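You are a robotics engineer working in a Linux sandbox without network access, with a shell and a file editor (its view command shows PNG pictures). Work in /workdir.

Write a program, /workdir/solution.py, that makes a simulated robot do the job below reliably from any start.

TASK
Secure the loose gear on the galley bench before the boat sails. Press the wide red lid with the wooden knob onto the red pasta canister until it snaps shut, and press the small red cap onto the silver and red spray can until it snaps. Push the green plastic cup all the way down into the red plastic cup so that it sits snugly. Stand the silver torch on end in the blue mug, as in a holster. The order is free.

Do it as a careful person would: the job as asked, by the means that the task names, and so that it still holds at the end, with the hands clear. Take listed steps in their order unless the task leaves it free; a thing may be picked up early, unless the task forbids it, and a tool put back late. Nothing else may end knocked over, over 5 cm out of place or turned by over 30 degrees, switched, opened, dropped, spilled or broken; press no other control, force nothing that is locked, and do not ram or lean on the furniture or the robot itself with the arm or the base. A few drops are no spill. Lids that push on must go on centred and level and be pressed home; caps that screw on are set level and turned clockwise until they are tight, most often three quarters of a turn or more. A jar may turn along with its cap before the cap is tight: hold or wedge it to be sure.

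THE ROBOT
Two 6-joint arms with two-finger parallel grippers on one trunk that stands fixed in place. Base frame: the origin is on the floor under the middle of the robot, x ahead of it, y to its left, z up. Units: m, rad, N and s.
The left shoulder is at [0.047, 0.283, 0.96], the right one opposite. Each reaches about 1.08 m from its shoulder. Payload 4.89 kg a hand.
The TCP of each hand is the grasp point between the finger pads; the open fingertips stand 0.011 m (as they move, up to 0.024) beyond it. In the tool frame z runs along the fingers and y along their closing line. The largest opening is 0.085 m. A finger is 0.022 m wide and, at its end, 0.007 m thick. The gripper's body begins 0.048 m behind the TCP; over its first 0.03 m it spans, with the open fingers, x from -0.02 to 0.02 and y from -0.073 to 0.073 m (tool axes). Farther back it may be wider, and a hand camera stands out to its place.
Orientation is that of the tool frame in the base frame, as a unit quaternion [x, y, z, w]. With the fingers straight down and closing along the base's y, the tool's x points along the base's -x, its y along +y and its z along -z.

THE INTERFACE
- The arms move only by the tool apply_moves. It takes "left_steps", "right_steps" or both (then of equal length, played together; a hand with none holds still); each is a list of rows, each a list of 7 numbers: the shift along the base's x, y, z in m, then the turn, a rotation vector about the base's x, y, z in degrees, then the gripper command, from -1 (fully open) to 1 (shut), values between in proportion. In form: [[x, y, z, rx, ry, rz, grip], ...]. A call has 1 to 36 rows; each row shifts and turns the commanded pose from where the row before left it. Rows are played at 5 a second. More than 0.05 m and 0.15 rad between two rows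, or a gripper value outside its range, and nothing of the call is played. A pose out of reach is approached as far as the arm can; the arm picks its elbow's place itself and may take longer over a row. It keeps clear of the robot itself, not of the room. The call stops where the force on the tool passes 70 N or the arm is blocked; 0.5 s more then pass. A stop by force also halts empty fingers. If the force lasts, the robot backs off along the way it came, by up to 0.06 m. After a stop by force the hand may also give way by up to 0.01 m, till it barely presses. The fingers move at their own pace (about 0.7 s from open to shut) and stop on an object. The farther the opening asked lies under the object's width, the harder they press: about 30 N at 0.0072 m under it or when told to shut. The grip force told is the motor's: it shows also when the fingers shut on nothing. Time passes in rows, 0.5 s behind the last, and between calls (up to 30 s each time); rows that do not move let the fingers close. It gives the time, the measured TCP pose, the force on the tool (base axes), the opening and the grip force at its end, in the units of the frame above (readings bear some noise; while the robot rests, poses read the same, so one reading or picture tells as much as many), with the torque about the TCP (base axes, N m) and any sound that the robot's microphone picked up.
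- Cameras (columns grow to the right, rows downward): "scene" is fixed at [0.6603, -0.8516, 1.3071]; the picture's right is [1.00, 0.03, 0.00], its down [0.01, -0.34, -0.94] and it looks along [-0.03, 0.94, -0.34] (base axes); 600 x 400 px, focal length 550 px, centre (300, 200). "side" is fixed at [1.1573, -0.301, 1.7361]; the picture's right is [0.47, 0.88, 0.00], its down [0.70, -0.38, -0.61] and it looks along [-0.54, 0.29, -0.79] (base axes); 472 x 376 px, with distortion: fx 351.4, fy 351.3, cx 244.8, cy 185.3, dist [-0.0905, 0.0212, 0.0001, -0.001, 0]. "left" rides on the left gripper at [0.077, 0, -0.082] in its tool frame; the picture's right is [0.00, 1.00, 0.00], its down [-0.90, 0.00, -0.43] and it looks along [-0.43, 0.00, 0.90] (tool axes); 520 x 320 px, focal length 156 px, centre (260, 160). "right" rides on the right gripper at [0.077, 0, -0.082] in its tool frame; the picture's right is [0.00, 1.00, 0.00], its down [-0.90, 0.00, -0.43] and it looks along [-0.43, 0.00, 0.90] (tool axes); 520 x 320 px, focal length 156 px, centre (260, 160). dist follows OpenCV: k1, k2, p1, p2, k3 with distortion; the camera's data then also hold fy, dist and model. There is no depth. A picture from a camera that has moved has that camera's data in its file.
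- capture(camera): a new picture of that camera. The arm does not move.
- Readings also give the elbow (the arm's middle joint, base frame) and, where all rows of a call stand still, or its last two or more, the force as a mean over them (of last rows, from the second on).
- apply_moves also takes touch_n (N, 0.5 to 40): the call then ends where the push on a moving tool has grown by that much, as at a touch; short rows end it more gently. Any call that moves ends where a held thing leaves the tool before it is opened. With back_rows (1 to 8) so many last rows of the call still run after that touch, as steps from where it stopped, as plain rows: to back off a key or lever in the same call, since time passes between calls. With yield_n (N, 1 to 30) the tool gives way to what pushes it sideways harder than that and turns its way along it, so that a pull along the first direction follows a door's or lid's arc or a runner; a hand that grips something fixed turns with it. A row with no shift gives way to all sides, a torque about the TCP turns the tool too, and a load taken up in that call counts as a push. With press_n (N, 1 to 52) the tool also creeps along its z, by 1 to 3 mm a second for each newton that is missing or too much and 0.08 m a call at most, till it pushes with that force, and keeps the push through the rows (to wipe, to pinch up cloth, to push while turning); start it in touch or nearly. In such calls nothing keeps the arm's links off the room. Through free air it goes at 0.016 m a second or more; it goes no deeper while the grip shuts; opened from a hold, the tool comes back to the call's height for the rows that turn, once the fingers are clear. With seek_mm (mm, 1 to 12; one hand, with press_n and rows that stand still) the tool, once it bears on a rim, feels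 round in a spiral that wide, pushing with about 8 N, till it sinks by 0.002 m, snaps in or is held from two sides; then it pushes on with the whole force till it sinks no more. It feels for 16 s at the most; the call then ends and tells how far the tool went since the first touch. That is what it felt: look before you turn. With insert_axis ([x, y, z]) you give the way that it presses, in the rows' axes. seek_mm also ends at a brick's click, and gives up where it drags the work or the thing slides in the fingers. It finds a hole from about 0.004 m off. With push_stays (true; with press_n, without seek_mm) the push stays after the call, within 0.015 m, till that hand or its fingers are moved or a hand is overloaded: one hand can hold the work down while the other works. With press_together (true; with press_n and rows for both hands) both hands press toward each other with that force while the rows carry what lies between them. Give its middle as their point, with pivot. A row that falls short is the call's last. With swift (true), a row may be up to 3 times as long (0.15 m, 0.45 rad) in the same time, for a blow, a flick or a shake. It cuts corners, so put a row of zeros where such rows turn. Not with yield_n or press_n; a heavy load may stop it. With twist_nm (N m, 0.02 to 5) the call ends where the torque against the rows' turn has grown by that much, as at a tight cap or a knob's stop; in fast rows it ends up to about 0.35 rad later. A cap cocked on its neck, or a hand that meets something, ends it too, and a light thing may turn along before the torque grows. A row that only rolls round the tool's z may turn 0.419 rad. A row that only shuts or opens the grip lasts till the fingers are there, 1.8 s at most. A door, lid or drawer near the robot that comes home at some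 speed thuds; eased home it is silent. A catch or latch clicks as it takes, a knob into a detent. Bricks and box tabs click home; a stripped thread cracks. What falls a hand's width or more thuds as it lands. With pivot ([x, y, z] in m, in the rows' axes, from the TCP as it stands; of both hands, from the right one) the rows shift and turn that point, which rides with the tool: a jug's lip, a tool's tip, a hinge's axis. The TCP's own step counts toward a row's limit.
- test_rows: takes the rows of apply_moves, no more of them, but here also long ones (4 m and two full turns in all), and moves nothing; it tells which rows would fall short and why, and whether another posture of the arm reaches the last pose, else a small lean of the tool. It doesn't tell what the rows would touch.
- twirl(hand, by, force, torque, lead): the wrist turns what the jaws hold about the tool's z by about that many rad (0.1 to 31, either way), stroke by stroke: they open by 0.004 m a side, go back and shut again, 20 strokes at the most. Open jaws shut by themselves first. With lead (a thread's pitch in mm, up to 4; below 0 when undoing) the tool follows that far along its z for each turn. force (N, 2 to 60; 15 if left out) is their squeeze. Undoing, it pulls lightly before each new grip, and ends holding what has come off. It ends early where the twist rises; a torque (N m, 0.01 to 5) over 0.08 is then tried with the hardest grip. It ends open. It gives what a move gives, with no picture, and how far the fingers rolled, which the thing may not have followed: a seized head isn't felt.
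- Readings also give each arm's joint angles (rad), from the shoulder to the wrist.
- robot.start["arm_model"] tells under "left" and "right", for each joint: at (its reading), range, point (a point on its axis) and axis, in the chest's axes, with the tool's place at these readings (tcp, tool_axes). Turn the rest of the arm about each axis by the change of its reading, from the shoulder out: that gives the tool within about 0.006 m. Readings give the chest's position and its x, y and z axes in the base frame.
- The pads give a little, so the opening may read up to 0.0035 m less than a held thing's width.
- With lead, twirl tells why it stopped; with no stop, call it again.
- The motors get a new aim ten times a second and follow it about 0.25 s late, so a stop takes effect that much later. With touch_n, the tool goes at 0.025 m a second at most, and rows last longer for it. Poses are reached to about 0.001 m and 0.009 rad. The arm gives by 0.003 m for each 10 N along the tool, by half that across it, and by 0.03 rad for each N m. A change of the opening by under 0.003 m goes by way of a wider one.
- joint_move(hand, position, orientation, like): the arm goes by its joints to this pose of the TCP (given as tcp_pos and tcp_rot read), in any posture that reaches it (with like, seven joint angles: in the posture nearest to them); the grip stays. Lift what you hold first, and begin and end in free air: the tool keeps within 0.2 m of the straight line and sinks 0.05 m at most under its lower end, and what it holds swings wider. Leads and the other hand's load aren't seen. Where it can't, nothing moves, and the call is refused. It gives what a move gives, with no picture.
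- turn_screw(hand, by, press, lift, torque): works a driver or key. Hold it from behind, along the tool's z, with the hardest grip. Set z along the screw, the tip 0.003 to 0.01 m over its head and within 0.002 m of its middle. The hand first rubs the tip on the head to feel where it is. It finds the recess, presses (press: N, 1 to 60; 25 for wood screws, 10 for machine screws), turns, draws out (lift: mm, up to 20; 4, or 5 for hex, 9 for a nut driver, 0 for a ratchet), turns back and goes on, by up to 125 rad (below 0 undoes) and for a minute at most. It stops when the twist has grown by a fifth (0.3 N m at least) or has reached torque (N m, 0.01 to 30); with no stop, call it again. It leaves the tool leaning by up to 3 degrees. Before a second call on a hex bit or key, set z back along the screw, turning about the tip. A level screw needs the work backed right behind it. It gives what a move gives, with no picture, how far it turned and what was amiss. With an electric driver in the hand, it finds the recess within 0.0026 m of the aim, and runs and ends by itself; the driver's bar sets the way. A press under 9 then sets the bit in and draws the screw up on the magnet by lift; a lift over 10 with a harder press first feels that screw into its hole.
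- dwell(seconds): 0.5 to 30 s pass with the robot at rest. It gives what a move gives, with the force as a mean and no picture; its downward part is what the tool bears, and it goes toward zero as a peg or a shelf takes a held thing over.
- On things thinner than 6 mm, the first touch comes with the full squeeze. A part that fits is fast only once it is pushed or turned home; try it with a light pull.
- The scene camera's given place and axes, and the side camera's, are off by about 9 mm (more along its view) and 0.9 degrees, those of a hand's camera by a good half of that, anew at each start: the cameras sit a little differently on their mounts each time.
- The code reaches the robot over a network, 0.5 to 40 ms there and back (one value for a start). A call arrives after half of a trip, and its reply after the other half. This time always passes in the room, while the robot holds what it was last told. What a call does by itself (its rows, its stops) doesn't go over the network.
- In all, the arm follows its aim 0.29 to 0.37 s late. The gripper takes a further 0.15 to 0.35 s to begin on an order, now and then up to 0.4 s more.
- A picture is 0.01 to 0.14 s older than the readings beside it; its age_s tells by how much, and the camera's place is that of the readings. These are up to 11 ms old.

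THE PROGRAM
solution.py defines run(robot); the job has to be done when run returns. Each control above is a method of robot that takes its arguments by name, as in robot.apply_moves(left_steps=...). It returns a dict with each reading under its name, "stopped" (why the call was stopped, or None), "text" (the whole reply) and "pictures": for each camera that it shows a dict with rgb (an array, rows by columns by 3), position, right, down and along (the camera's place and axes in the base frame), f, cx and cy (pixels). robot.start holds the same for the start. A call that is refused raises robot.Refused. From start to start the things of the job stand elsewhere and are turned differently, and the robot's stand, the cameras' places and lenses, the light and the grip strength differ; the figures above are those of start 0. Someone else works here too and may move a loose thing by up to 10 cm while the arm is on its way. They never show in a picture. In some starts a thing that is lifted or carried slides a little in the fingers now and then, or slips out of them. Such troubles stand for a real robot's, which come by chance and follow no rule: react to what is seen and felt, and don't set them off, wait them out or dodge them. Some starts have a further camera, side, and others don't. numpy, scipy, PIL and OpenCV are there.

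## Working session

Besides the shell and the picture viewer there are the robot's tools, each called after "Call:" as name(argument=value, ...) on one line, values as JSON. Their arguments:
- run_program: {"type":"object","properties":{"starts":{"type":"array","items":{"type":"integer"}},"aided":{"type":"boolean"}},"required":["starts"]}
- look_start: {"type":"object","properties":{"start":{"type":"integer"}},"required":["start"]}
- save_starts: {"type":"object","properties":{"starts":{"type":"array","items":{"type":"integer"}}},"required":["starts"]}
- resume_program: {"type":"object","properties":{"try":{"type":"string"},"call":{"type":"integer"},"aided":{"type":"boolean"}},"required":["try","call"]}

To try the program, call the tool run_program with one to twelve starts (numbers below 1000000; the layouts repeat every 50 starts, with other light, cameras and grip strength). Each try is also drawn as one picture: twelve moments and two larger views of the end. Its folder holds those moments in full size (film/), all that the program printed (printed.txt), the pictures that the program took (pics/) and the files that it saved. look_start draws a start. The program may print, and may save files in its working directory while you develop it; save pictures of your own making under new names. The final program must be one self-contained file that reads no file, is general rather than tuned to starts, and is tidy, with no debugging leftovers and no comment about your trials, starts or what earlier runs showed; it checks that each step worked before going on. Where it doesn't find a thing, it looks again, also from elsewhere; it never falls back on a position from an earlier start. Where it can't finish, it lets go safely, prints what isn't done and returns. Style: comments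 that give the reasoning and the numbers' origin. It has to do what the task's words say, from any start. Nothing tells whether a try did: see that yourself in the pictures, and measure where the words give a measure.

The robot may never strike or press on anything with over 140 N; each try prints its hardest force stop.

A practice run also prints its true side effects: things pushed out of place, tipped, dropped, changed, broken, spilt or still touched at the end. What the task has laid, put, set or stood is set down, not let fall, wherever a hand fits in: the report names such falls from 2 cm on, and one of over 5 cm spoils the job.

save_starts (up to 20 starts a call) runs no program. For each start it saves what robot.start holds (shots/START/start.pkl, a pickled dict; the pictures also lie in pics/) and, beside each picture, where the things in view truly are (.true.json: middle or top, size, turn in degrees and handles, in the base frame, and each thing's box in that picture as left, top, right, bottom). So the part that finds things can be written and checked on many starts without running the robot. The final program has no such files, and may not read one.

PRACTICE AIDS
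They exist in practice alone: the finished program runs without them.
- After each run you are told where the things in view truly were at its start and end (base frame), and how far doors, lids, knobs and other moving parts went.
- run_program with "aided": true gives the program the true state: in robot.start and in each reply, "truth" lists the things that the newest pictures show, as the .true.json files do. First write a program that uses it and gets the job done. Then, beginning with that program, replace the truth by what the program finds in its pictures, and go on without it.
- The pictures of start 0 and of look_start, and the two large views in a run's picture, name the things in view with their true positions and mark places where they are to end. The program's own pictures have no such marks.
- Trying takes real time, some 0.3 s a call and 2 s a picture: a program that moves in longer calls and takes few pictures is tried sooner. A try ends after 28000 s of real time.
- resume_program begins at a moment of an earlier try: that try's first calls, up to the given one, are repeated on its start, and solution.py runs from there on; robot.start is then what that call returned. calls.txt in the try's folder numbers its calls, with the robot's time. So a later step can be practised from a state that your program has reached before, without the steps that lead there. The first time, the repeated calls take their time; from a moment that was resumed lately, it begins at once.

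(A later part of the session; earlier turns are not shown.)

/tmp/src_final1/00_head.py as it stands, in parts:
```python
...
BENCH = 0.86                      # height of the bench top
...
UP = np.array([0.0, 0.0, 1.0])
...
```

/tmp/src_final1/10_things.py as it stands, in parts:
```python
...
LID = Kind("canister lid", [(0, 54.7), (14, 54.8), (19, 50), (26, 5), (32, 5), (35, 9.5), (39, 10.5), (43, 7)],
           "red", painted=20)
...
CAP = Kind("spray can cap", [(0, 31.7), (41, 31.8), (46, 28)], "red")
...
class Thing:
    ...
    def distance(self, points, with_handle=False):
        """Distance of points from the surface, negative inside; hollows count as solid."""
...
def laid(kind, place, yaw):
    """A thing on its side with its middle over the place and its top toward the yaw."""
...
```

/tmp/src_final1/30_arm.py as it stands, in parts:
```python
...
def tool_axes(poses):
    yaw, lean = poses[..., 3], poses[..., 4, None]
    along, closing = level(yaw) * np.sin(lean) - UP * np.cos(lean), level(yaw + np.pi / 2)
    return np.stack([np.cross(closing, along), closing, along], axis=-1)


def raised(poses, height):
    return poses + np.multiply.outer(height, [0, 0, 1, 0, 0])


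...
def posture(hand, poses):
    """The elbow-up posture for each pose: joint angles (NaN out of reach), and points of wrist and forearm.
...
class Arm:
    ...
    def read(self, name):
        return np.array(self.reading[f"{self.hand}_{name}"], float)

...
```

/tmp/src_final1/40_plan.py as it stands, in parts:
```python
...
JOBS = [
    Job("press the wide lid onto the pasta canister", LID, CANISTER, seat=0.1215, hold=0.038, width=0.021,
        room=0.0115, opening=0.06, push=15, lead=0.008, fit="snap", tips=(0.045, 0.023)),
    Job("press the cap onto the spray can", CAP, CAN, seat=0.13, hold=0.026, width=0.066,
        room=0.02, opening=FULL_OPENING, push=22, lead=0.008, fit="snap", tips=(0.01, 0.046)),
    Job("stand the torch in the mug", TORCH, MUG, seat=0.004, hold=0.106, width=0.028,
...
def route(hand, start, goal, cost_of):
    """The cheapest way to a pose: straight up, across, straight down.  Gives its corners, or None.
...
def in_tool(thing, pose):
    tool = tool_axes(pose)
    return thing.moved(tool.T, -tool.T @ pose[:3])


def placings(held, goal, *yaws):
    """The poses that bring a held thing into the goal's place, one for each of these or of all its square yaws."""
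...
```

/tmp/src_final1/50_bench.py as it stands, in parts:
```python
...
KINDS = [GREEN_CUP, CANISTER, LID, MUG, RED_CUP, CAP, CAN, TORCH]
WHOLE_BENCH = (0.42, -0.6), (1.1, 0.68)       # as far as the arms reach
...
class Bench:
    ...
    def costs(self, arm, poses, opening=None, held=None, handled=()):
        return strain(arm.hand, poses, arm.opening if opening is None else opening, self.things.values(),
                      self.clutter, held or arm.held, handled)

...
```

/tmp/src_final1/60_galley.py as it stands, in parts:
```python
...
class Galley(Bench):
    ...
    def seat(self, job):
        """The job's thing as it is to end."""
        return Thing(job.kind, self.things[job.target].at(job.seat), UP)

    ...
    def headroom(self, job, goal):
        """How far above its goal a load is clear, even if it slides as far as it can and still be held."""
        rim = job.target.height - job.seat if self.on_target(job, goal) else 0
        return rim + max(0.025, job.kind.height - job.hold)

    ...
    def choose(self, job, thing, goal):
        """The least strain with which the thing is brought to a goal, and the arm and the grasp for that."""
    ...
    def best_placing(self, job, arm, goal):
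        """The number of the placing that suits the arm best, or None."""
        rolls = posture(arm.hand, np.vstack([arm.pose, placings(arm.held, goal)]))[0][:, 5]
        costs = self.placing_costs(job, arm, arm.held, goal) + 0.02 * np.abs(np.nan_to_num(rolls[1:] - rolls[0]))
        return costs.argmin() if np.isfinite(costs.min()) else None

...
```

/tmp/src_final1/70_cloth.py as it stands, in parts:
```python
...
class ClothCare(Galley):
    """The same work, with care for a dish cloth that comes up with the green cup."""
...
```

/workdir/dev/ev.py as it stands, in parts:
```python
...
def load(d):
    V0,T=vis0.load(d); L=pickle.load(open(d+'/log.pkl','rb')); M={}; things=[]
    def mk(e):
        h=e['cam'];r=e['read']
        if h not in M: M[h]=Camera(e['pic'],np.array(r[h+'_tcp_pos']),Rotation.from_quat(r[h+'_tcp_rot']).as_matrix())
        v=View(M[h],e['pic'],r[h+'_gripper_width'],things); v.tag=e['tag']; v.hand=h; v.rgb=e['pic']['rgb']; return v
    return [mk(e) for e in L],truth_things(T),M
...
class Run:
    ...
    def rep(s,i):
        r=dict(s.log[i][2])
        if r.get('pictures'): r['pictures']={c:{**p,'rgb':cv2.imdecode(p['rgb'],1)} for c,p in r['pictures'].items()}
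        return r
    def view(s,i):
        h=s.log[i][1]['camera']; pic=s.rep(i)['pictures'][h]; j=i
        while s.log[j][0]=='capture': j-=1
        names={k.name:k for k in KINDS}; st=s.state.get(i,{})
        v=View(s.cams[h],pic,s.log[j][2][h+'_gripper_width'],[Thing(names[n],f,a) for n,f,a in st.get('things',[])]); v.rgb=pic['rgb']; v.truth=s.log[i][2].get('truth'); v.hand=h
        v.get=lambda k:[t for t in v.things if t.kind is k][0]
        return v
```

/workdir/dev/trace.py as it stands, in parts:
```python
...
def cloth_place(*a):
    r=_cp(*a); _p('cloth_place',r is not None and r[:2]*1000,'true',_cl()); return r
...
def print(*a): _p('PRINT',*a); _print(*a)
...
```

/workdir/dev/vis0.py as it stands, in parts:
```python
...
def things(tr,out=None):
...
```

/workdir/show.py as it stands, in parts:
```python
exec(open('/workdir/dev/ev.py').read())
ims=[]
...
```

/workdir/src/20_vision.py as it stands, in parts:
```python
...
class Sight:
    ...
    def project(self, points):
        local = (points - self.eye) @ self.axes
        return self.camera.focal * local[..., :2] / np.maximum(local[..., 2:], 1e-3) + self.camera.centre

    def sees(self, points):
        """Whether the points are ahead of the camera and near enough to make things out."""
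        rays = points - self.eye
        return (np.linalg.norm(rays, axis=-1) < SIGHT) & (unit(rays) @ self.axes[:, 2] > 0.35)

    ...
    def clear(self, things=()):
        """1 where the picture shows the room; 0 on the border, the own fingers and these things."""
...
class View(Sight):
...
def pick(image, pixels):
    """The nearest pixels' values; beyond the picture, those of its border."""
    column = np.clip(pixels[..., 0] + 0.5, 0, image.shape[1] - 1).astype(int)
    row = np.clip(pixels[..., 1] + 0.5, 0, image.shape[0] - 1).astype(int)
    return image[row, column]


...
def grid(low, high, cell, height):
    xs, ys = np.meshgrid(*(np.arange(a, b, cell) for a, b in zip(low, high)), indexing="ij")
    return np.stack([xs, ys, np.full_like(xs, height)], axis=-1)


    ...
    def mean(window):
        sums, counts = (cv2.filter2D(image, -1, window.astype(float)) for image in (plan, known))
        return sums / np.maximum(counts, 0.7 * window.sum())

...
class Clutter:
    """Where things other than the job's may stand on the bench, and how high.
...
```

```bash
cd /workdir; ls runs | wc -l; ls runs | tail -30; ls runs/077_start1009; for d in runs/07[0-8]*; do [ -f $d/log.pkl ] && echo -n "$d "; done; echo; cat dev/trace.py; cat sum.py; ls dev; ls shots | wc -l
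```

```text
176
073_start237
073_start242
073_start249
074_start250
074_start257
074_start262
074_start274
074_start292
074_start294
075_start253
075_start257
075_start259
075_start268
075_start272
075_start287
075_start299
075_start307
076_start287
077_start1000
077_start1001
077_start1002
077_start1003
077_start1004
077_start1005
077_start1006
077_start1007
077_start1008
077_start1009
078_start1007
078_start1009
calls.txt
film
film.png
pics
printed.txt
solution.py
runs/070_start207 runs/070_start224 runs/070_start244 runs/071_start200 runs/071_start207 runs/071_start212 runs/071_start222 runs/071_start237 runs/071_start242 runs/071_start244 runs/071_start249 runs/073_start200 runs/073_start212 runs/073_start222 runs/073_start237 runs/073_start242 runs/073_start249 runs/074_start250 runs/074_start257 runs/074_start262 runs/074_start274 runs/074_start292 runs/074_start294 runs/075_start253 runs/075_start257 runs/075_start259 runs/075_start268 runs/075_start272 runs/075_start287 runs/075_start299 runs/075_start307 runs/078_start1007 runs/078_start1009 

# ======== development only ========
import pickle as _pk, time as _tm, traceback as _tb, functools as _ft
np.set_printoptions(precision=1,suppress=True,linewidth=200)
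class _Log:
    def __init__(s,robot):
        s.r=robot; s.start=robot.start; s.Refused=robot.Refused; s.log=[('start',{},s.pack(robot.start))]; s.truth=[]; s.clock=0
    def pack(s,rep):
        rep=dict(rep)
        if rep.get('pictures'): rep['pictures']={c:{**p,'rgb':cv2.imencode('.png',p['rgb'])[1]} for c,p in rep['pictures'].items() if c in HANDS}
        return rep
    def __getattr__(s,name):
        def f(**kw):
            if len(s.log)>LIMIT[0] or sum('not to be seen' in l for l in _OUT)>=2: raise RuntimeError('cut')
            rep=getattr(s.r,name)(**kw); s.log.append((name,kw,s.pack(rep)))
            if 'clock' in rep: s.clock=rep['clock']
            if name=='capture': s.truth=rep.get('truth') or []
            if name=='apply_moves' and ('seek_mm' in kw or rep['stopped'] or rep.get('heard') or 'touch_n' in kw and kw['touch_n']!=4):
                h='left' if 'left_steps' in kw else 'right'
                _p('move',h,'SEEK' if 'seek_mm' in kw else kw.get('touch_n'),'z %.4f'%rep[h+'_tcp_pos'][2],'F',rep[h+'_wrist_force'],'w',rep[h+'_gripper_width'],rep.get('heard',''),str(rep['stopped'])[:60])
            return rep
        return f
_R=None; _OUT=[]; LIMIT=[9999]
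def _p(*a): _OUT.append('%3d %5.1f '%(len(_R.log)-1,_R.clock)+' '.join(map(str,a)))
def _true(kind,near):
    best=None
    for t in _R.truth:
        n=t['name']
        ok={LID:n=='lid' and max(t['size'])>.1 and t['size'][0]<.12,CAP:n=='lid' and abs(t['size'][0]-.066)<.003,CAN:n=='penetrating oil can',CANISTER:n=='canister',TORCH:n=='torch',MUG:n=='mug blue',RED_CUP:n=='plastic cup',GREEN_CUP:n=='plastic cup'}[kind]
        if ok:
            c=np.array(t['centre'] if 'centre' in t else t['top'])
            if best is None or np.linalg.norm(c-near)<np.linalg.norm(best[0]-near): best=c,t.get('tilt')
    return best
def _err(th):
    t=_true(th.kind,th.middle)
    return '%s at %s'%(th.kind.name,(th.middle*1000).round())+(' err %s tilt %.1f/%s'%((th.middle-t[0])*1000,np.degrees(np.arccos(min(th.axis[2],1))),t[1]) if t else '')
def _wrap(name,after):
    f=getattr(ClothCare,name)
    def g(self,*a,**k):
        r=f(self,*a,**k); after(self,r,*a); return r
    setattr(ClothCare,name,g)
_fit=fit; _LAST=[0]
_FITS=[None]
def fit(*a,**k):
    r=_fit(*a,**k); _LAST.append(r[0][1] if r else 0); _FITS[0]=r; return r
_cov=covering
def covering(*a):
    r=_cov(*a); _p('  covering %.2f'%r); return r
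_best=best_of; _BEST=[]
def best_of(c,*a,**k):
    import sys
    r=_best(c,*a,**k); who=sys._getframe(1).f_code.co_name; _BEST.append(r)
    if who=='inspect' or who=='find' and r[1]>.33: _p(' ',who,r[0] and _err(r[0]),r[0] and r[0].axis,'%.2f'%r[1])
    return r
_wrap('survey',lambda s,r:_p('cams',*[a.camera.error*1000 for a in s.arms]))
_wrap('confirm',lambda s,r,k,v:_p('confirm',_err(s.things[k]),'n',len(v.shows(s.things[k])[0]),'sup %.2f'%_LAST[-1]))
_refit=refit; _RF=[None]
def refit(*a,**k):
    import sys
    n=len(_BEST); r=_refit(*a,**k); _RF[0]=(r,' '.join('%.2f'%b[1] for b in _BEST[n:]))
    if sys._getframe(1).f_code.co_name=='inspect': _p('  target',_err(r[0]),'%.2f'%r[1],_RF[0][1])
    return r
def _ml(s,r,a,v):
    (t,u),alt=_RF[0]
    _p('load',_err(a.load),'held',a.held.foot*1000,'seen',t and (t.middle-a.load.middle)@a.tool*1000,'%.2f [%s]'%(u,alt),'w',a.opening)
_wrap('measure_load',_ml)
def _before(name,fn):
    f=getattr(ClothCare,name)
    def g(self,*a,**k):
        fn(self,*a); return f(self,*a,**k)
    setattr(ClothCare,name,g)
_before('take',lambda s,j,a,g:_p('TAKE',j.kind.name,a.hand,g[:3]*1000,np.degrees(g[3:])))
_before('set_down',lambda s,j,a,g:_p('SETDOWN',g.middle*1000,g.axis))
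_before('press',lambda s,j:_p('PRESS'))
_before('let_go',lambda s,j,a,t:_p('letgo',a.tcp*1000,np.degrees(a.pose[3:]),'foot-goal',(a.load.foot-t.foot)*1000,'f',a.read('grasp_force')))
_wrap('inspect',lambda s,r,j:_p('inspect',s.done(j),j.kind in s.things and (s.things[j.kind].foot-s.things[j.target].at(j.seat))*1000))
def _cl():
    c=[t['centre'] for t in _R.truth if t['name']=='dish cloth']; return c and np.array(c[0])*1000
_before('peel',lambda s,a,f,d,b:_p('PEEL',d,b,'foot',f*1000,'cloth',_cl()))
_wrap('peel',lambda s,r,a,*x:_p('peeled',r,a.tcp*1000,'w',[b.opening for b in s.arms],'f',a.read('grasp_force')))
_before('lay_cloth',lambda s,a:_p('LAY w',a.opening,'tcp',a.tcp*1000,'cloth',_cl()))
_wrap('lay_cloth',lambda s,r,a:_p('laid',r,a.hand,a.tcp*1000,np.degrees(a.pose[3:])))
_wrap('low_over',lambda s,r,a,p:r is not None and _p('low_over',a.hand,p*1000,r[:3]*1000,np.degrees(r[3:])))
_before('close_on',lambda s,j,a,g:j is BY_WALL and _p('WALL',a.hand,g[:3]*1000,np.degrees(g[3:])))
_wrap('tidy_cloth',lambda s,r:_p('TIDY',r))
_cp=cloth_place
def cloth_place(*a):
    r=_cp(*a); _p('cloth_place',r is not None and r[:2]*1000,'true',_cl()); return r
_STATE={}
def _st(s,v,a): _STATE[len(_R.log)-1]=dict(hand=a.hand,err=a.camera.error.copy(),opening=a.opening,held=a.held and a.held.kind.name,clutter=None,things=[(t.kind.name,t.foot,t.axis) for t in v.things])
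_wrap('look',_st)
_print=print
def print(*a): _p('PRINT',*a); _print(*a)
_run=run
def run(robot):
    global _R
    _R=_Log(robot); t=_tm.process_time()
    try: _run(_R)
    except Exception: _p(_tb.format_exc()); _print(_tb.format_exc())
    finally:
        import resource; _p('cpu %.0f rss %d'%(_tm.process_time()-t,resource.getrusage(resource.RUSAGE_SELF).ru_maxrss/1000))
        _pk.dump((_R.log,_STATE),open('log.pkl','wb')); open('trace.txt','w').write('\n'.join(_OUT)+'\n')
#!/usr/bin/env python3
# sum.py [run prefix] : one line per try
import glob,sys,re,os
runs=sorted(glob.glob('/workdir/runs/*'))
pre=sys.argv[1] if len(sys.argv)>1 else os.path.basename(runs[-1])[:3]
for d in sorted(glob.glob(f'/workdir/runs/{pre}_*')):
    if not os.path.exists(d+'/trace.txt'): print(d,'no trace'); continue
    out=[]
    for l in open(d+'/trace.txt'):
        w=l.split()
        if len(w)<3: continue
        if w[2]=='TAKE': out.append('| %s:%s'%(w[0],re.search(r'TAKE (.*?) (left|right)',l).group(1).split()[-1]+'/'+re.search(r'(left|right)',l).group(1)[0].upper()))
        elif w[2] in('SETDOWN','PRESS','WALL','PEEL','LAY'): out.append(w[2])
        elif w[2]=='TIDY': out.append('TIDY'+w[3][0])
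        elif w[2]=='move':
            for s in('SEEK','snap','pop','thud'):
                if s in l: out.append(s)
        elif w[2]=='PRINT': out.append('<%s:%s>'%(w[0],re.sub(r'stopped in row \d+ \(\w+ hand\): |; the commanded.*|Beginning again: |the \w+ arm was stopped: ','',l.split('PRINT')[1].strip())[:60].replace('the ','').replace('force on tool changed by as much as was asked','touch')))
        elif w[2]=='inspect' and w[3] in('True','False'): out.append(w[3][0]+re.sub(r'\s+',' ',''.join(l.split(w[3])[1:])).strip().replace('[ ','[').replace(' ]',']'))
        elif w[2]=='cpu': out.append('| %ss cpu %s'%(w[1],w[3]))
        elif 'Traceback' in l: out.append('CRASH')
    print(os.path.basename(d),' '.join(out))
base.py
clutter.pkl
collect.py
ev.py
kin.py
layouts.py
m0.pkl
shim.py
sub.py
trace.py
vis0.py
50
```

```bash
cd /workdir; cat dev/vis0.py | head -40; sed -n 1,140p src/20_vision.py
```

```text
import numpy as np, cv2, pickle, glob
from scipy import ndimage, optimize
from scipy.spatial.transform import Rotation
np.set_printoptions(precision=4,suppress=True,linewidth=200)
BENCH=0.86; UP=np.array([0,0,1.])
def unit(v): return v/np.maximum(np.linalg.norm(v,axis=-1,keepdims=True),1e-9)
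PROF=dict(
 canister=[(0,.053),(.135,.053)],
 lid=[(0,.056),(.015,.056),(.020,.051)],
 cap=[(0,.033),(.042,.0325),(.046,.029)],
 can=[(0,.033),(.133,.033)],
 red=[(0,.027),(.1,.0365)],green=[(0,.027),(.1,.0365)],
 mug=[(0,.038),(.006,.041),(.08,.043)],
 torch=[(0,.022),(.033,.022),(.055,.015),(.167,.015)])
def contour(prof,base,axis,eye,nphi=48,gap=0.004):
    prof=np.array(prof,float); z,r=prof.T
    d=eye-base; h=d@axis; e1=d-h*axis; D=np.linalg.norm(e1); e1/=D; e2=np.cross(axis,e1)
    n=np.vstack([[-1,0],unit(np.c_[-np.diff(r),np.diff(z)]),[1,0]])  # (nz,nr)
    P=[];T=[];I=[]
    phi=(np.arange(nphi)+.5)*2*np.pi/nphi
    for i in range(len(z)):
        f=[n[k,1]*(D*np.cos(phi)-r[i])+n[k,0]*(h-z[i]) for k in(i,i+1)]
        for p in phi[f[0]*f[1]<0]:
            P.append((i,0,p)); T.append(-np.sin(p)*e1+np.cos(p)*e2)
    for i in range(len(z)-1):
        nz,nr=n[i+1]; c=(r[i]-nz*(h-z[i])/nr)/D
        if abs(c)>=1: continue
        m=int(np.ceil((z[i+1]-z[i])/gap))
        for t in (np.arange(m)+.5)/m:
            for p in(np.arccos(c),-np.arccos(c)):
                P.append((i,t,p)); T.append((z[i+1]-z[i])*axis+(r[i+1]-r[i])*(np.cos(p)*e1+np.sin(p)*e2))
    P=np.array(P); s=P[:,0]+P[:,1]; dirs=np.cos(P[:,2:])*e1+np.sin(P[:,2:])*e2
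    return s,dirs,np.array(T)
def pts(prof,base,axis,s,dirs):
    prof=np.asarray(prof); k=np.arange(len(prof))
    return base+np.interp(s,k,prof[:,0])[:,None]*axis+np.interp(s,k,prof[:,1])[:,None]*dirs
class View:
    def __init__(s,e):
        p=e['pic']; s.hand=e['cam']; s.tag=e['tag']; s.rgb=p['rgb']; s.c=np.array(p['position']); s.A=np.array([p['right'],p['down'],p['along']]).T
        s.f=p['f']; s.o=np.array([p['cx'],p['cy']])-0.5; s.read=e['read']; s.truth=things(e['truth'])
# ---------------------------------------------------------------- pictures

SIGHT = 0.55          # farther off, a hand camera has under 0.3 pixels to the mm


def finger_reach(opening):
    """How far the fingertips stand beyond the TCP: 0.011 m wide open, 0.024 m shut."""
    return 0.024 - 0.013 * (opening / FULL_OPENING) ** 2.5


def picture_pose(picture):
    return np.array(picture["position"], float), np.array([picture[k] for k in ("right", "down", "along")], float).T


class Camera:
    """A hand camera: its lens, its told place on the tool, and how far it truly sits from there."""

    def __init__(self, picture, tcp, tool):
        eye, axes = picture_pose(picture)
        self.place, self.axes = tool.T @ (eye - tcp), tool.T @ axes
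        self.focal, self.shape = picture["f"], picture["rgb"].shape[:2]
        self.centre = np.array([picture["cx"], picture["cy"]]) - 0.5   # pixels count from their middles
        self.error = np.zeros(6)       # shift and rotation vector, in the camera's axes


class Sight:
    """What a hand camera would have before it at a pose of the tool, with these things about."""

    def __init__(self, camera, tcp, tool, opening, things):
        self.camera, self.tcp, self.tool, self.opening, self.things = camera, tcp, tool, opening, things

    @property
    def eye(self):
        return self.tcp + self.tool @ (self.camera.place + self.camera.axes @ self.camera.error[:3])

    @property
    def axes(self):
        return self.tool @ self.camera.axes @ turn(self.camera.error[3:])

    def project(self, points):
        local = (points - self.eye) @ self.axes
        return self.camera.focal * local[..., :2] / np.maximum(local[..., 2:], 1e-3) + self.camera.centre

    def sees(self, points):
        """Whether the points are ahead of the camera and near enough to make things out."""
        rays = points - self.eye
        return (np.linalg.norm(rays, axis=-1) < SIGHT) & (unit(rays) @ self.axes[:, 2] > 0.35)

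    def others(self, kind):
        return [thing for thing in self.things if thing.kind is not kind]

    def clear(self, things=()):
        """1 where the picture shows the room; 0 on the border, the own fingers and these things."""
        half, tip = self.opening / 2, finger_reach(self.opening)
        # Each part is the hull of rectangles (half width in x, y from, y to, z) in the tool frame.
        pad = [(0.012, half, half + 0.008, tip), (0.014, half, half + 0.016, tip - 0.038)]
        links = [(0.019, half - 0.004, half + 0.022, tip - 0.038), (0.02, 0.006, 0.075, -0.085)]
        palm = [(0.021, 0.0, 0.03, -0.051), (0.038, 0.0, 0.038, -0.075)]
        hulls = [self.tcp + [(x, side * y, z) for w, *ys, z in part for x in (-w, w) for y in ys] @ self.tool.T
                 for part, side in product((pad, links, palm), (1, -1))]
        eye, ahead = self.eye, self.axes[:, 2]
        hulls += [outline(t.kind, t.foot[None], t.axis[None], eye, 0.01)[2] for t in things]
        clear = np.zeros(self.camera.shape, np.uint8)
        clear[1:-1, 1:-1] = 1
        for points in hulls:
            points = points[(points - eye) @ ahead > 0.01]
            if len(points):
                cv2.fillConvexPoly(clear, cv2.convexHull(self.project(points).astype(np.int32)), 0)
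        return cv2.erode(clear, np.ones((5, 5), np.uint8))

    def trace(self, kind, feet, axes, gap, clear):
        """The outlines in the clear part of the picture: placement, height, point, pixel, outward direction."""
        which, heights, points, normals = outline(kind, feet, axes, self.eye, gap)
        pixels = self.project(points)
        seen = pick(clear, pixels) > 0
        return which[seen], heights[seen], points[seen], pixels[seen], unit(normals[seen] @ self.axes[:, :2])

    def shows(self, thing):
        """The part of a thing's outline that nothing hides: points, pixels, outward directions."""
        _, _, points, pixels, out = self.trace(thing.kind, thing.foot[None], thing.axis[None], 0.003, self.clear())
        rays = points[:, None] + np.linspace(0.02, 0.9, 30)[:, None] * (self.eye - points)[:, None]
        free = self.sees(points)
        for other in self.others(thing.kind):
            free &= other.distance(rays).min(axis=1, initial=1.0) > 0.002
        return points[free], pixels[free], out[free]


class View(Sight):
    """A picture of a hand camera, with what the searches need of it."""

    def __init__(self, camera, picture, opening, things):
        eye, axes = picture_pose(picture)
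        tool = axes @ camera.axes.T
        super().__init__(camera, eye - tool @ camera.place, tool, opening, things)

        # The bench is the bright, nearly grey part of any picture: it sets white.
        rgb = picture["rgb"].astype(np.float32)
        grey = rgb[(rgb.min(axis=2) > 0.7 * rgb.max(axis=2)) & (rgb.max(axis=2) > 90)]
        red, green, blue = cv2.split(rgb / (np.median(grey, axis=0) if len(grey) > 500 else 200.0))
        self.tones = cv2.merge([(red + green + blue) / 3, red - green, blue - green])
        value = np.maximum(np.maximum(red, green), blue) + 0.05
        dx, dy = (cv2.Sobel(blur(self.tones, 0.6), -1, *order, scale=1 / 8) for order in ((1, 0), (0, 1)))
        steep = dot(dx, dx) + dot(dy, dy)
        # The way that edges run, as a doubled angle, so that crossing edges cancel in a blur.
        self.grain = cv2.merge([dot(dx, dx) - dot(dy, dy), 2 * dot(dx, dy)]) / (steep + 0.03 ** 2)[..., None]
        busy, greyish = ramp(np.sqrt(steep), 0.015, 0.045), ramp(np.abs(red - blue) / value, 0.4, 0.2)
        self.colours = {
            # Varnished wood is as far from grey as the red things, but has more green than blue.
            "red": ramp((red - green) / value, 0.15, 0.4) * ramp((blue - green) / value, -0.22, -0.1),
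            "green": ramp((green - np.maximum(red, blue)) / value, 0.05, 0.2),
            "blue": ramp((blue - red) / value, 0.1, 0.3),
            # Bare metal is grey like the bench, but full of highlights.
            "silver": greyish * busy,
        }
        plain = (busy < 0.5) & (np.abs(self.tones[..., 1:]).max(axis=2) < 0.15) & (self.tones[..., 0] > 0.45)
        self.bare = cv2.erode(plain.astype(np.uint8), np.ones((5, 5), np.uint8))


def blur(image, width):
    return cv2.GaussianBlur(image, (0, 0), width)


def pick(image, pixels):
    """The nearest pixels' values; beyond the picture, those of its border."""
    column = np.clip(pixels[..., 0] + 0.5, 0, image.shape[1] - 1).astype(int)
    row = np.clip(pixels[..., 1] + 0.5, 0, image.shape[0] - 1).astype(int)
    return image[row, column]


# ---------------------------------------------------------------- fitting outlines to edges

# How a thing may differ from its given pose: rows of (shift, rotation vector).
ON_BENCH = np.diag([0.05, 0.05, 0, 0, 0, 0.5])
LOOSE = np.diag([0.01, 0.01, 0.01, 0.15, 0.15, 0])
ON_MOUNT = np.array([0.005] * 3 + [0.008] * 3)          # a camera: about 5 mm and half a degree


def edges(view, thing, reach):
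    """Looks for the thing's edge within reach pixels of each outline point that nothing hides.
```

```bash
cd /workdir; cat > /tmp/cl.py <<'E'
exec(open('/workdir/dev/ev.py').read())
import os
out={}
ims=[]
dirs=sorted(glob.glob('runs/*/log.pkl'))[::-1]
seen=set()
for d in dirs:
    n=int(d.split('start')[1].split('/')[0])
    if n%50 in seen: continue
    try:
        R=Run(d.split('/')[1]); idx=[i for i,l in enumerate(R.log) if l[0]=='capture'][:11]
        V=[R.view(i) for i in idx[:10]]; th=R.view(idx[10]).things
        if len(th)<8: continue
        for v in V: v.things=th
        c=Clutter(V,th); cl=cloth_place(V,*WHOLE_BENCH)
    except Exception as e: print(d,repr(e)[:80]); continue
    seen.add(n%50)
    floor=grid(c.LOW,c.HIGH,c.CELL,BENCH)
    S=sum(pick(v.clear(th),v.project(floor))*v.sees(floor) for v in V); B=sum(pick(v.clear(th),v.project(floor))*v.sees(floor)*pick(v.bare,v.project(floor)) for v in V)
    out[n]=dict(heights=c.heights,S=S,B=B,things=[(t.kind.name,t.foot,t.axis) for t in th],cloth=cl,start=R.rep(0))
    im=np.zeros(S.shape+(3,),np.uint8); im[...,1]=(B>0.4*S)*160; im[...,2]=np.clip(c.heights*900,0,255)
    for t in th: im[t.distance(floor+0.02*UP)<0.0]=255
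    im=im[::-1,::-1].copy(); cv2.putText(im,'%d %.2f'%(n,cl[0]),(5,20),0,0.6,(255,255,255)); ims.append(im)
    if len(ims)>=16: break
pickle.dump(out,open('/tmp/cl.pkl','wb'))
while len(ims)%4: ims.append(0*ims[0])
cv2.imwrite('v/c.png',np.vstack([np.hstack(ims[i:i+4]) for i in range(0,len(ims),4)]))
E
time python3 /tmp/cl.py
```

```text
real	0m22.592s
user	0m21.306s
sys	0m1.012s
```

View /workdir/v/c.png

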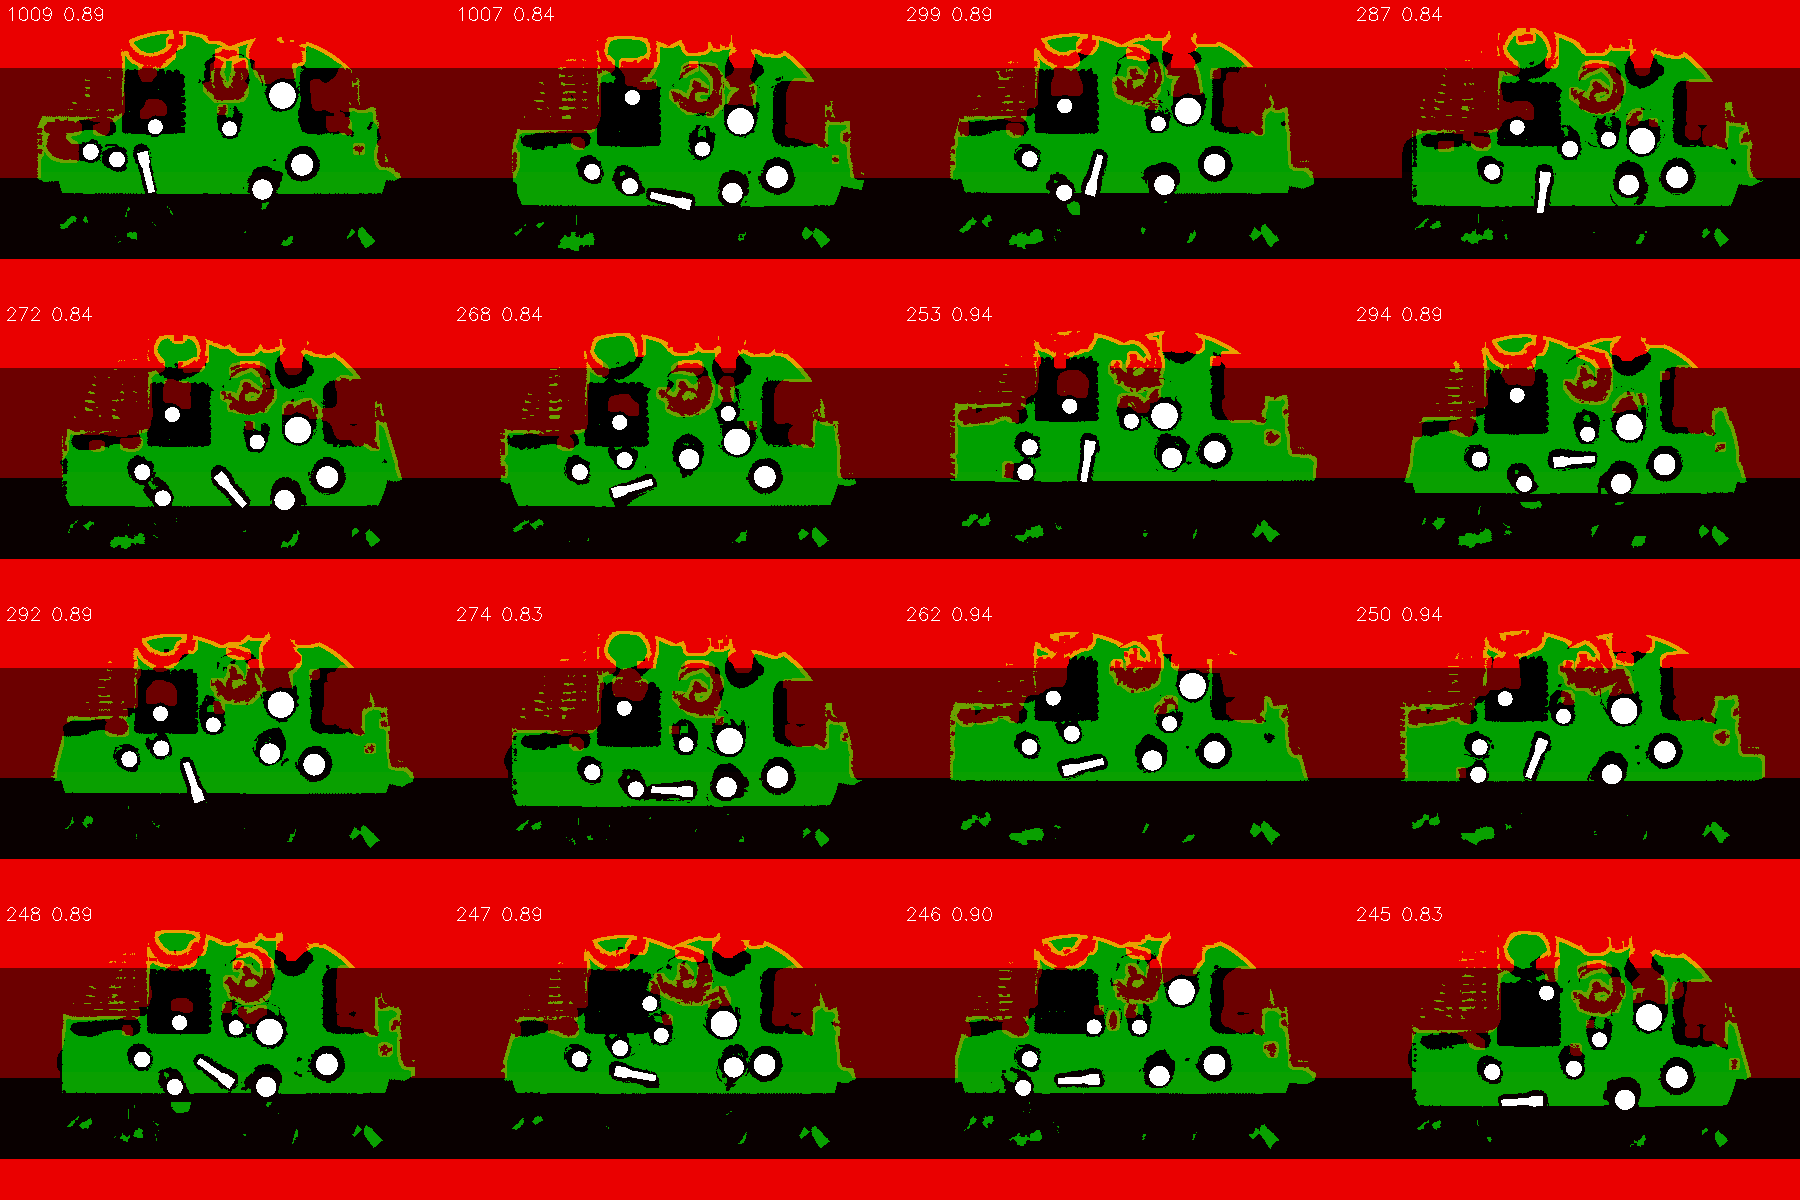

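```bash
cd /workdir; cat > /tmp/h.py <<'E'
exec(open('/workdir/dev/ev.py').read())
D=pickle.load(open('/tmp/cl.pkl','rb'))
class FR:
    Refused=KeyError
def mk(n):
    d=D[n]; r=FR(); r.start=d['start']; g=ClothCare(r)
    g.clutter=Clutter.__new__(Clutter); g.clutter.heights=d['heights']
    xs=grid(Clutter.LOW,Clutter.HIGH,Clutter.CELL,BENCH)[:,0,0]
    g.clutter.edge=xs[np.argmax((d['B']>0.4*d['S'])[:,100:-100].mean(axis=1)>0.5)]
    names={k.name:k for k in KINDS}; g.things={names[a]:Thing(names[a],b,c) for a,b,c in d['things']}; g.cloth=d['cloth']
    return g
def setpose(arm,p,w):
    arm.reading=dict(arm.reading); arm.reading[arm.hand+'_tcp_pos']=p[:3]; arm.reading[arm.hand+'_tcp_rot']=Rotation.from_matrix(tool_axes(p)).as_quat(); arm.reading[arm.hand+'_gripper_width']=w
def P(p): return np.r_[p[:3],np.degrees(p[3:])].round(2)
E
cat > /tmp/t1.py <<'E'
exec(open('/tmp/h.py').read())
print([(n,round(mk(n).clutter.edge,3),round(D[n]['cloth'][0],3)) for n in D])
g=mk(1007); job=JOBS[1]
g.things[LID]=g.seat(JOBS[0])
print({k.name:t.foot for k,t in g.things.items()})
for yaw in range(-180,180,30):
  for place in [(0.60,0.285),(0.66,0.1),(0.55,0.36)]:
    cap=laid(CAP,np.array(place),np.radians(yaw-105)); g.things[CAP]=cap
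    c,arm,gr=g.choose(job,cap,g.seat(job))
    if arm is None: print(yaw-105,place,'none'); continue
    del g.things[CAP]
    arm.held=in_tool(cap,gr); setpose(arm,raised(gr,0.025),0.066)
    way=g.best_placing(job,arm,g.seat(job)); goal=raised(placings(arm.held,g.seat(job))[way],g.headroom(job,g.seat(job)))
    r=route(arm.hand,arm.pose,goal,lambda p:g.costs(arm,p))
    print(yaw-105,place,'%.2f'%c,arm.hand,P(gr),P(goal),'route',r is not None, posture(arm.hand,np.array([gr,goal]))[0][:,3:].ravel())
    arm.held=None
E
python3 /tmp/t1.py
```

```text
[(1009, np.float64(0.524), np.float64(0.891)), (1007, np.float64(0.476), np.float64(0.839)), (299, np.float64(0.528), np.float64(0.891)), (287, np.float64(0.476), np.float64(0.84)), (272, np.float64(0.476), np.float64(0.838)), (268, np.float64(0.476), np.float64(0.84)), (253, np.float64(0.576), np.float64(0.94)), (294, np.float64(0.528), np.float64(0.889)), (292, np.float64(0.528), np.float64(0.891)), (274, np.float64(0.476), np.float64(0.835)), (262, np.float64(0.576), np.float64(0.941)), (250, np.float64(0.576), np.float64(0.94)), (248, np.float64(0.528), np.float64(0.891)), (247, np.float64(0.528), np.float64(0.891)), (246, np.float64(0.528), np.float64(0.895)), (245, np.float64(0.476), np.float64(0.835))]
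{'green cup': array([0.9081, 0.1688, 0.86  ]), 'pasta canister': array([ 0.8127, -0.264 ,  0.86  ]), 'canister lid': array([ 0.8127, -0.264 ,  0.9815]), 'blue mug': array([ 0.5256, -0.2317,  0.86  ]), 'red cup': array([ 0.7019, -0.112 ,  0.86  ]), 'spray can cap': array([0.6106, 0.3291, 0.86  ]), 'spray can': array([0.5528, 0.1785, 0.86  ]), 'torch': array([ 0.4777, -0.065 ,  0.884 ])}
-285 (0.6, 0.285) 0.44 left [  0.6    0.29   0.89  75.   -52.5 ] [ 0.55  0.18  1.07 30.   37.5 ] route True [1.6208 0.8451 0.7488 2.4126 2.0905 0.8415]
-285 (0.66, 0.1) 1.01 right [ 0.66  0.1   0.89 75.   -7.5 ] [ 0.55  0.18  1.07 10.   82.5 ] route True [ 1.6956  1.6584 -0.7307  3.7047  2.3072  0.1196]
-285 (0.55, 0.36) 0.46 left [  0.55   0.36   0.89  75.   -52.5 ] [ 0.55  0.18  1.07 20.   37.5 ] route True [1.5369 0.9439 0.5893 2.5349 1.9947 0.6287]
-255 (0.6, 0.285) 0.46 left [  0.6    0.29   0.89 105.   -45.  ] [ 0.55  0.18  1.07 60.   45.  ] route True [2.3501 0.7885 1.4597 1.9212 2.3562 1.5704]
-255 (0.66, 0.1) 0.57 right [  0.66   0.1    0.89 105.   -15.  ] [ 0.55  0.18  1.07 20.   75.  ] route True [ 1.707   1.8154 -1.1985  3.5823  2.0583  0.1425]
-255 (0.55, 0.36) 0.56 left [  0.55   0.36   0.89 105.   -30.  ] [ 0.55  0.18  1.07 90.   60.  ] route True [2.2385 1.0548 1.3838 1.0438 2.4085 2.4456]
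-225 (0.6, 0.285) 0.57 left [  0.6    0.29   0.89 135.   -30.  ] [ 0.55  0.18  1.07 90.   60.  ] route True [2.7699 1.1425 2.2295 1.0438 2.4085 2.4456]
-225 (0.66, 0.1) 1.02 right [  0.66   0.1    0.89 135.    -7.5 ] [ 0.55  0.18  1.07 10.   82.5 ] route True [ 1.9158  1.6991 -1.7702  3.7047  2.3072  0.1196]
-225 (0.55, 0.36) 0.94 left [  0.55   0.36   0.89 315.    15.  ] [  0.55   0.18   1.07 280.   -75.  ] route True [ 2.4622  1.3429 -1.0466  0.5391  2.3935 -0.2929]
-195 (0.6, 0.285) 2.78 right [  0.6    0.29   0.89 165.   -22.5 ] [ 0.55  0.18  1.07 40.   67.5 ] route True [ 1.9581  1.9234 -2.048   3.4691  1.584   0.0055]
-195 (0.66, 0.1) 0.87 right [  0.66   0.1    0.89 165.    -7.5 ] [ 0.55  0.18  1.07 10.   82.5 ] route True [ 2.0244  1.6681 -2.3068  3.7047  2.3072  0.1196]
-195 (0.55, 0.36) 0.58 right [  0.55   0.36   0.89 165.   -52.5 ] [  0.55   0.18   1.07 140.    37.5 ] route True [ 2.1238  2.4509 -1.9513  1.2707  0.962  -2.0017]
-165 (0.6, 0.285) 1.27 left [ 0.6   0.28  0.89 15.   -7.5 ] [  0.55   0.18   1.07  20.   -97.5 ] route True [ 2.0299  1.5384  0.2485  0.0157  1.1899 -0.0527]
-165 (0.66, 0.1) 0.94 left [ 0.66  0.1   0.89 15.    7.5 ] [  0.55   0.18   1.07  30.   -82.5 ] route True [2.2417 1.6426 0.5779 0.3085 1.0698 0.0722]
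-165 (0.55, 0.36) 1.01 left [ 0.55  0.36  0.89 15.   15.  ] [  0.55   0.18   1.07  20.   -75.  ] route True [2.6366 1.6033 0.1218 0.3603 1.1971 0.1053]
-135 (0.6, 0.285) 2.01 left [   0.6     0.28    0.89 -135.     -7.5 ] [ 0.55  0.18  1.07 20.   82.5 ] route True [ 2.3358  1.6677 -2.3114  3.977   2.4643  0.1645]
-135 (0.66, 0.1) 1.02 right [ 0.66  0.1   0.89 45.   37.5 ] [  0.55   0.18   1.07 320.   -52.5 ] route True [ 2.9584  1.3914 -0.2386  1.0766  0.7527  0.9599]
-135 (0.55, 0.36) 0.81 left [   0.55    0.36    0.89 -135.    -45.  ] [  0.55   0.18   1.07 240.    45.  ] route True [ 3.2398  2.1659 -2.3979  1.2689  0.9449 -2.3337]
-105 (0.6, 0.285) 2.14 left [   0.6     0.28    0.89 -105.      7.5 ] [  0.55   0.18   1.07 260.    97.5 ] route False [ 2.1594  1.4462 -1.884   0.2071  0.4371  2.8559]
-105 (0.66, 0.1) 0.42 left [   0.66    0.1     0.89 -105.    -52.5 ] [  0.55   0.18   1.07 300.    37.5 ] route True [ 1.6947  2.4292 -1.0939  2.3067  0.9988 -0.9953]
-105 (0.55, 0.36) 0.57 left [   0.55    0.36    0.89 -105.    -30.  ] [  0.55   0.18   1.07 250.    60.  ] route True [ 2.4636  2.0867 -1.7591  1.1693  0.7134 -2.4113]
-75 (0.6, 0.285) 1.14 left [  0.6    0.28   0.89 -75.    -7.5 ] [ 0.55  0.18  1.07 20.   82.5 ] route True [ 2.1434  1.6949 -1.2443  3.977   2.4643  0.1645]
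-75 (0.66, 0.1) 0.42 left [  0.66   0.1    0.89 -75.   -45.  ] [  0.55   0.18   1.07 300.    45.  ] route True [ 1.2365  2.1184 -0.6558  2.429   0.8698 -1.0047]
-75 (0.55, 0.36) 0.56 left [  0.55   0.36   0.89 -75.   -30.  ] [  0.55   0.18   1.07 250.    60.  ] route True [ 2.0473  2.0601 -1.1738  1.1693  0.7134 -2.4113]
-45 (0.6, 0.285) 2.11 left [  0.6    0.28   0.89 135.    -7.5 ] [  0.55   0.18   1.07  20.   -97.5 ] route True [ 2.3429  1.475   2.3234  0.0157  1.1899 -0.0527]
-45 (0.66, 0.1) 0.41 right [  0.66   0.1    0.89 -45.   -52.5 ] [  0.55   0.18   1.07 350.    37.5 ] route True [1.3033 0.7848 0.876  2.1708 2.1265 0.9429]
-45 (0.55, 0.36) 0.47 left [  0.55   0.36   0.89 -45.   -52.5 ] [  0.55   0.18   1.07 320.    37.5 ] route True [ 1.3218  2.0967 -0.4616  2.5604  1.1859 -0.5562]
-15 (0.6, 0.285) 0.61 left [  0.6    0.28   0.89 -15.   -52.5 ] [  0.55   0.18   1.07 340.    37.5 ] route True [ 1.0109  1.7225 -0.1176  2.6884  1.4533 -0.1545]
-15 (0.66, 0.1) 0.46 left [  0.66   0.1    0.89 -15.   -30.  ] [ 0.55  0.18  1.07 90.   60.  ] route True [1.2711 1.5582 0.0218 1.0438 2.4085 2.4456]
-15 (0.55, 0.36) 0.46 left [  0.55   0.36   0.89 -15.   -52.5 ] [  0.55   0.18   1.07 340.    37.5 ] route True [ 1.1461  1.8048 -0.1839  2.6884  1.4533 -0.1545]
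15 (0.6, 0.285) 0.44 left [  0.6    0.29   0.89  15.   -45.  ] [ 0.55  0.18  1.07  0.   45.  ] route True [1.203  1.4303 0.1419 2.8987 1.7843 0.2185]
15 (0.66, 0.1) 0.41 left [  0.66   0.1    0.89  15.   -45.  ] [ 0.55  0.18  1.07 10.   45.  ] route True [1.0319 1.2645 0.3218 2.8327 1.9484 0.4078]
15 (0.55, 0.36) 0.53 left [  0.55   0.36   0.89  15.   -37.5 ] [ 0.55  0.18  1.07 40.   52.5 ] route True [1.4263 1.5206 0.0656 2.5087 2.4196 1.0581]
45 (0.6, 0.285) 0.52 left [  0.6    0.29   0.89  45.   -30.  ] [ 0.55  0.18  1.07 90.   60.  ] route True [1.6705 1.265  0.5785 1.0438 2.4085 2.4456]
45 (0.66, 0.1) 0.40 left [  0.66   0.1    0.89  45.   -52.5 ] [ 0.55  0.18  1.07 20.   37.5 ] route True [1.246  0.9322 0.6061 2.5349 1.9947 0.6287]
45 (0.55, 0.36) 0.47 left [  0.55   0.36   0.89  45.   -52.5 ] [ 0.55  0.18  1.07  0.   37.5 ] route True [1.2639 1.2195 0.285  2.6803 1.7437 0.2296]
```

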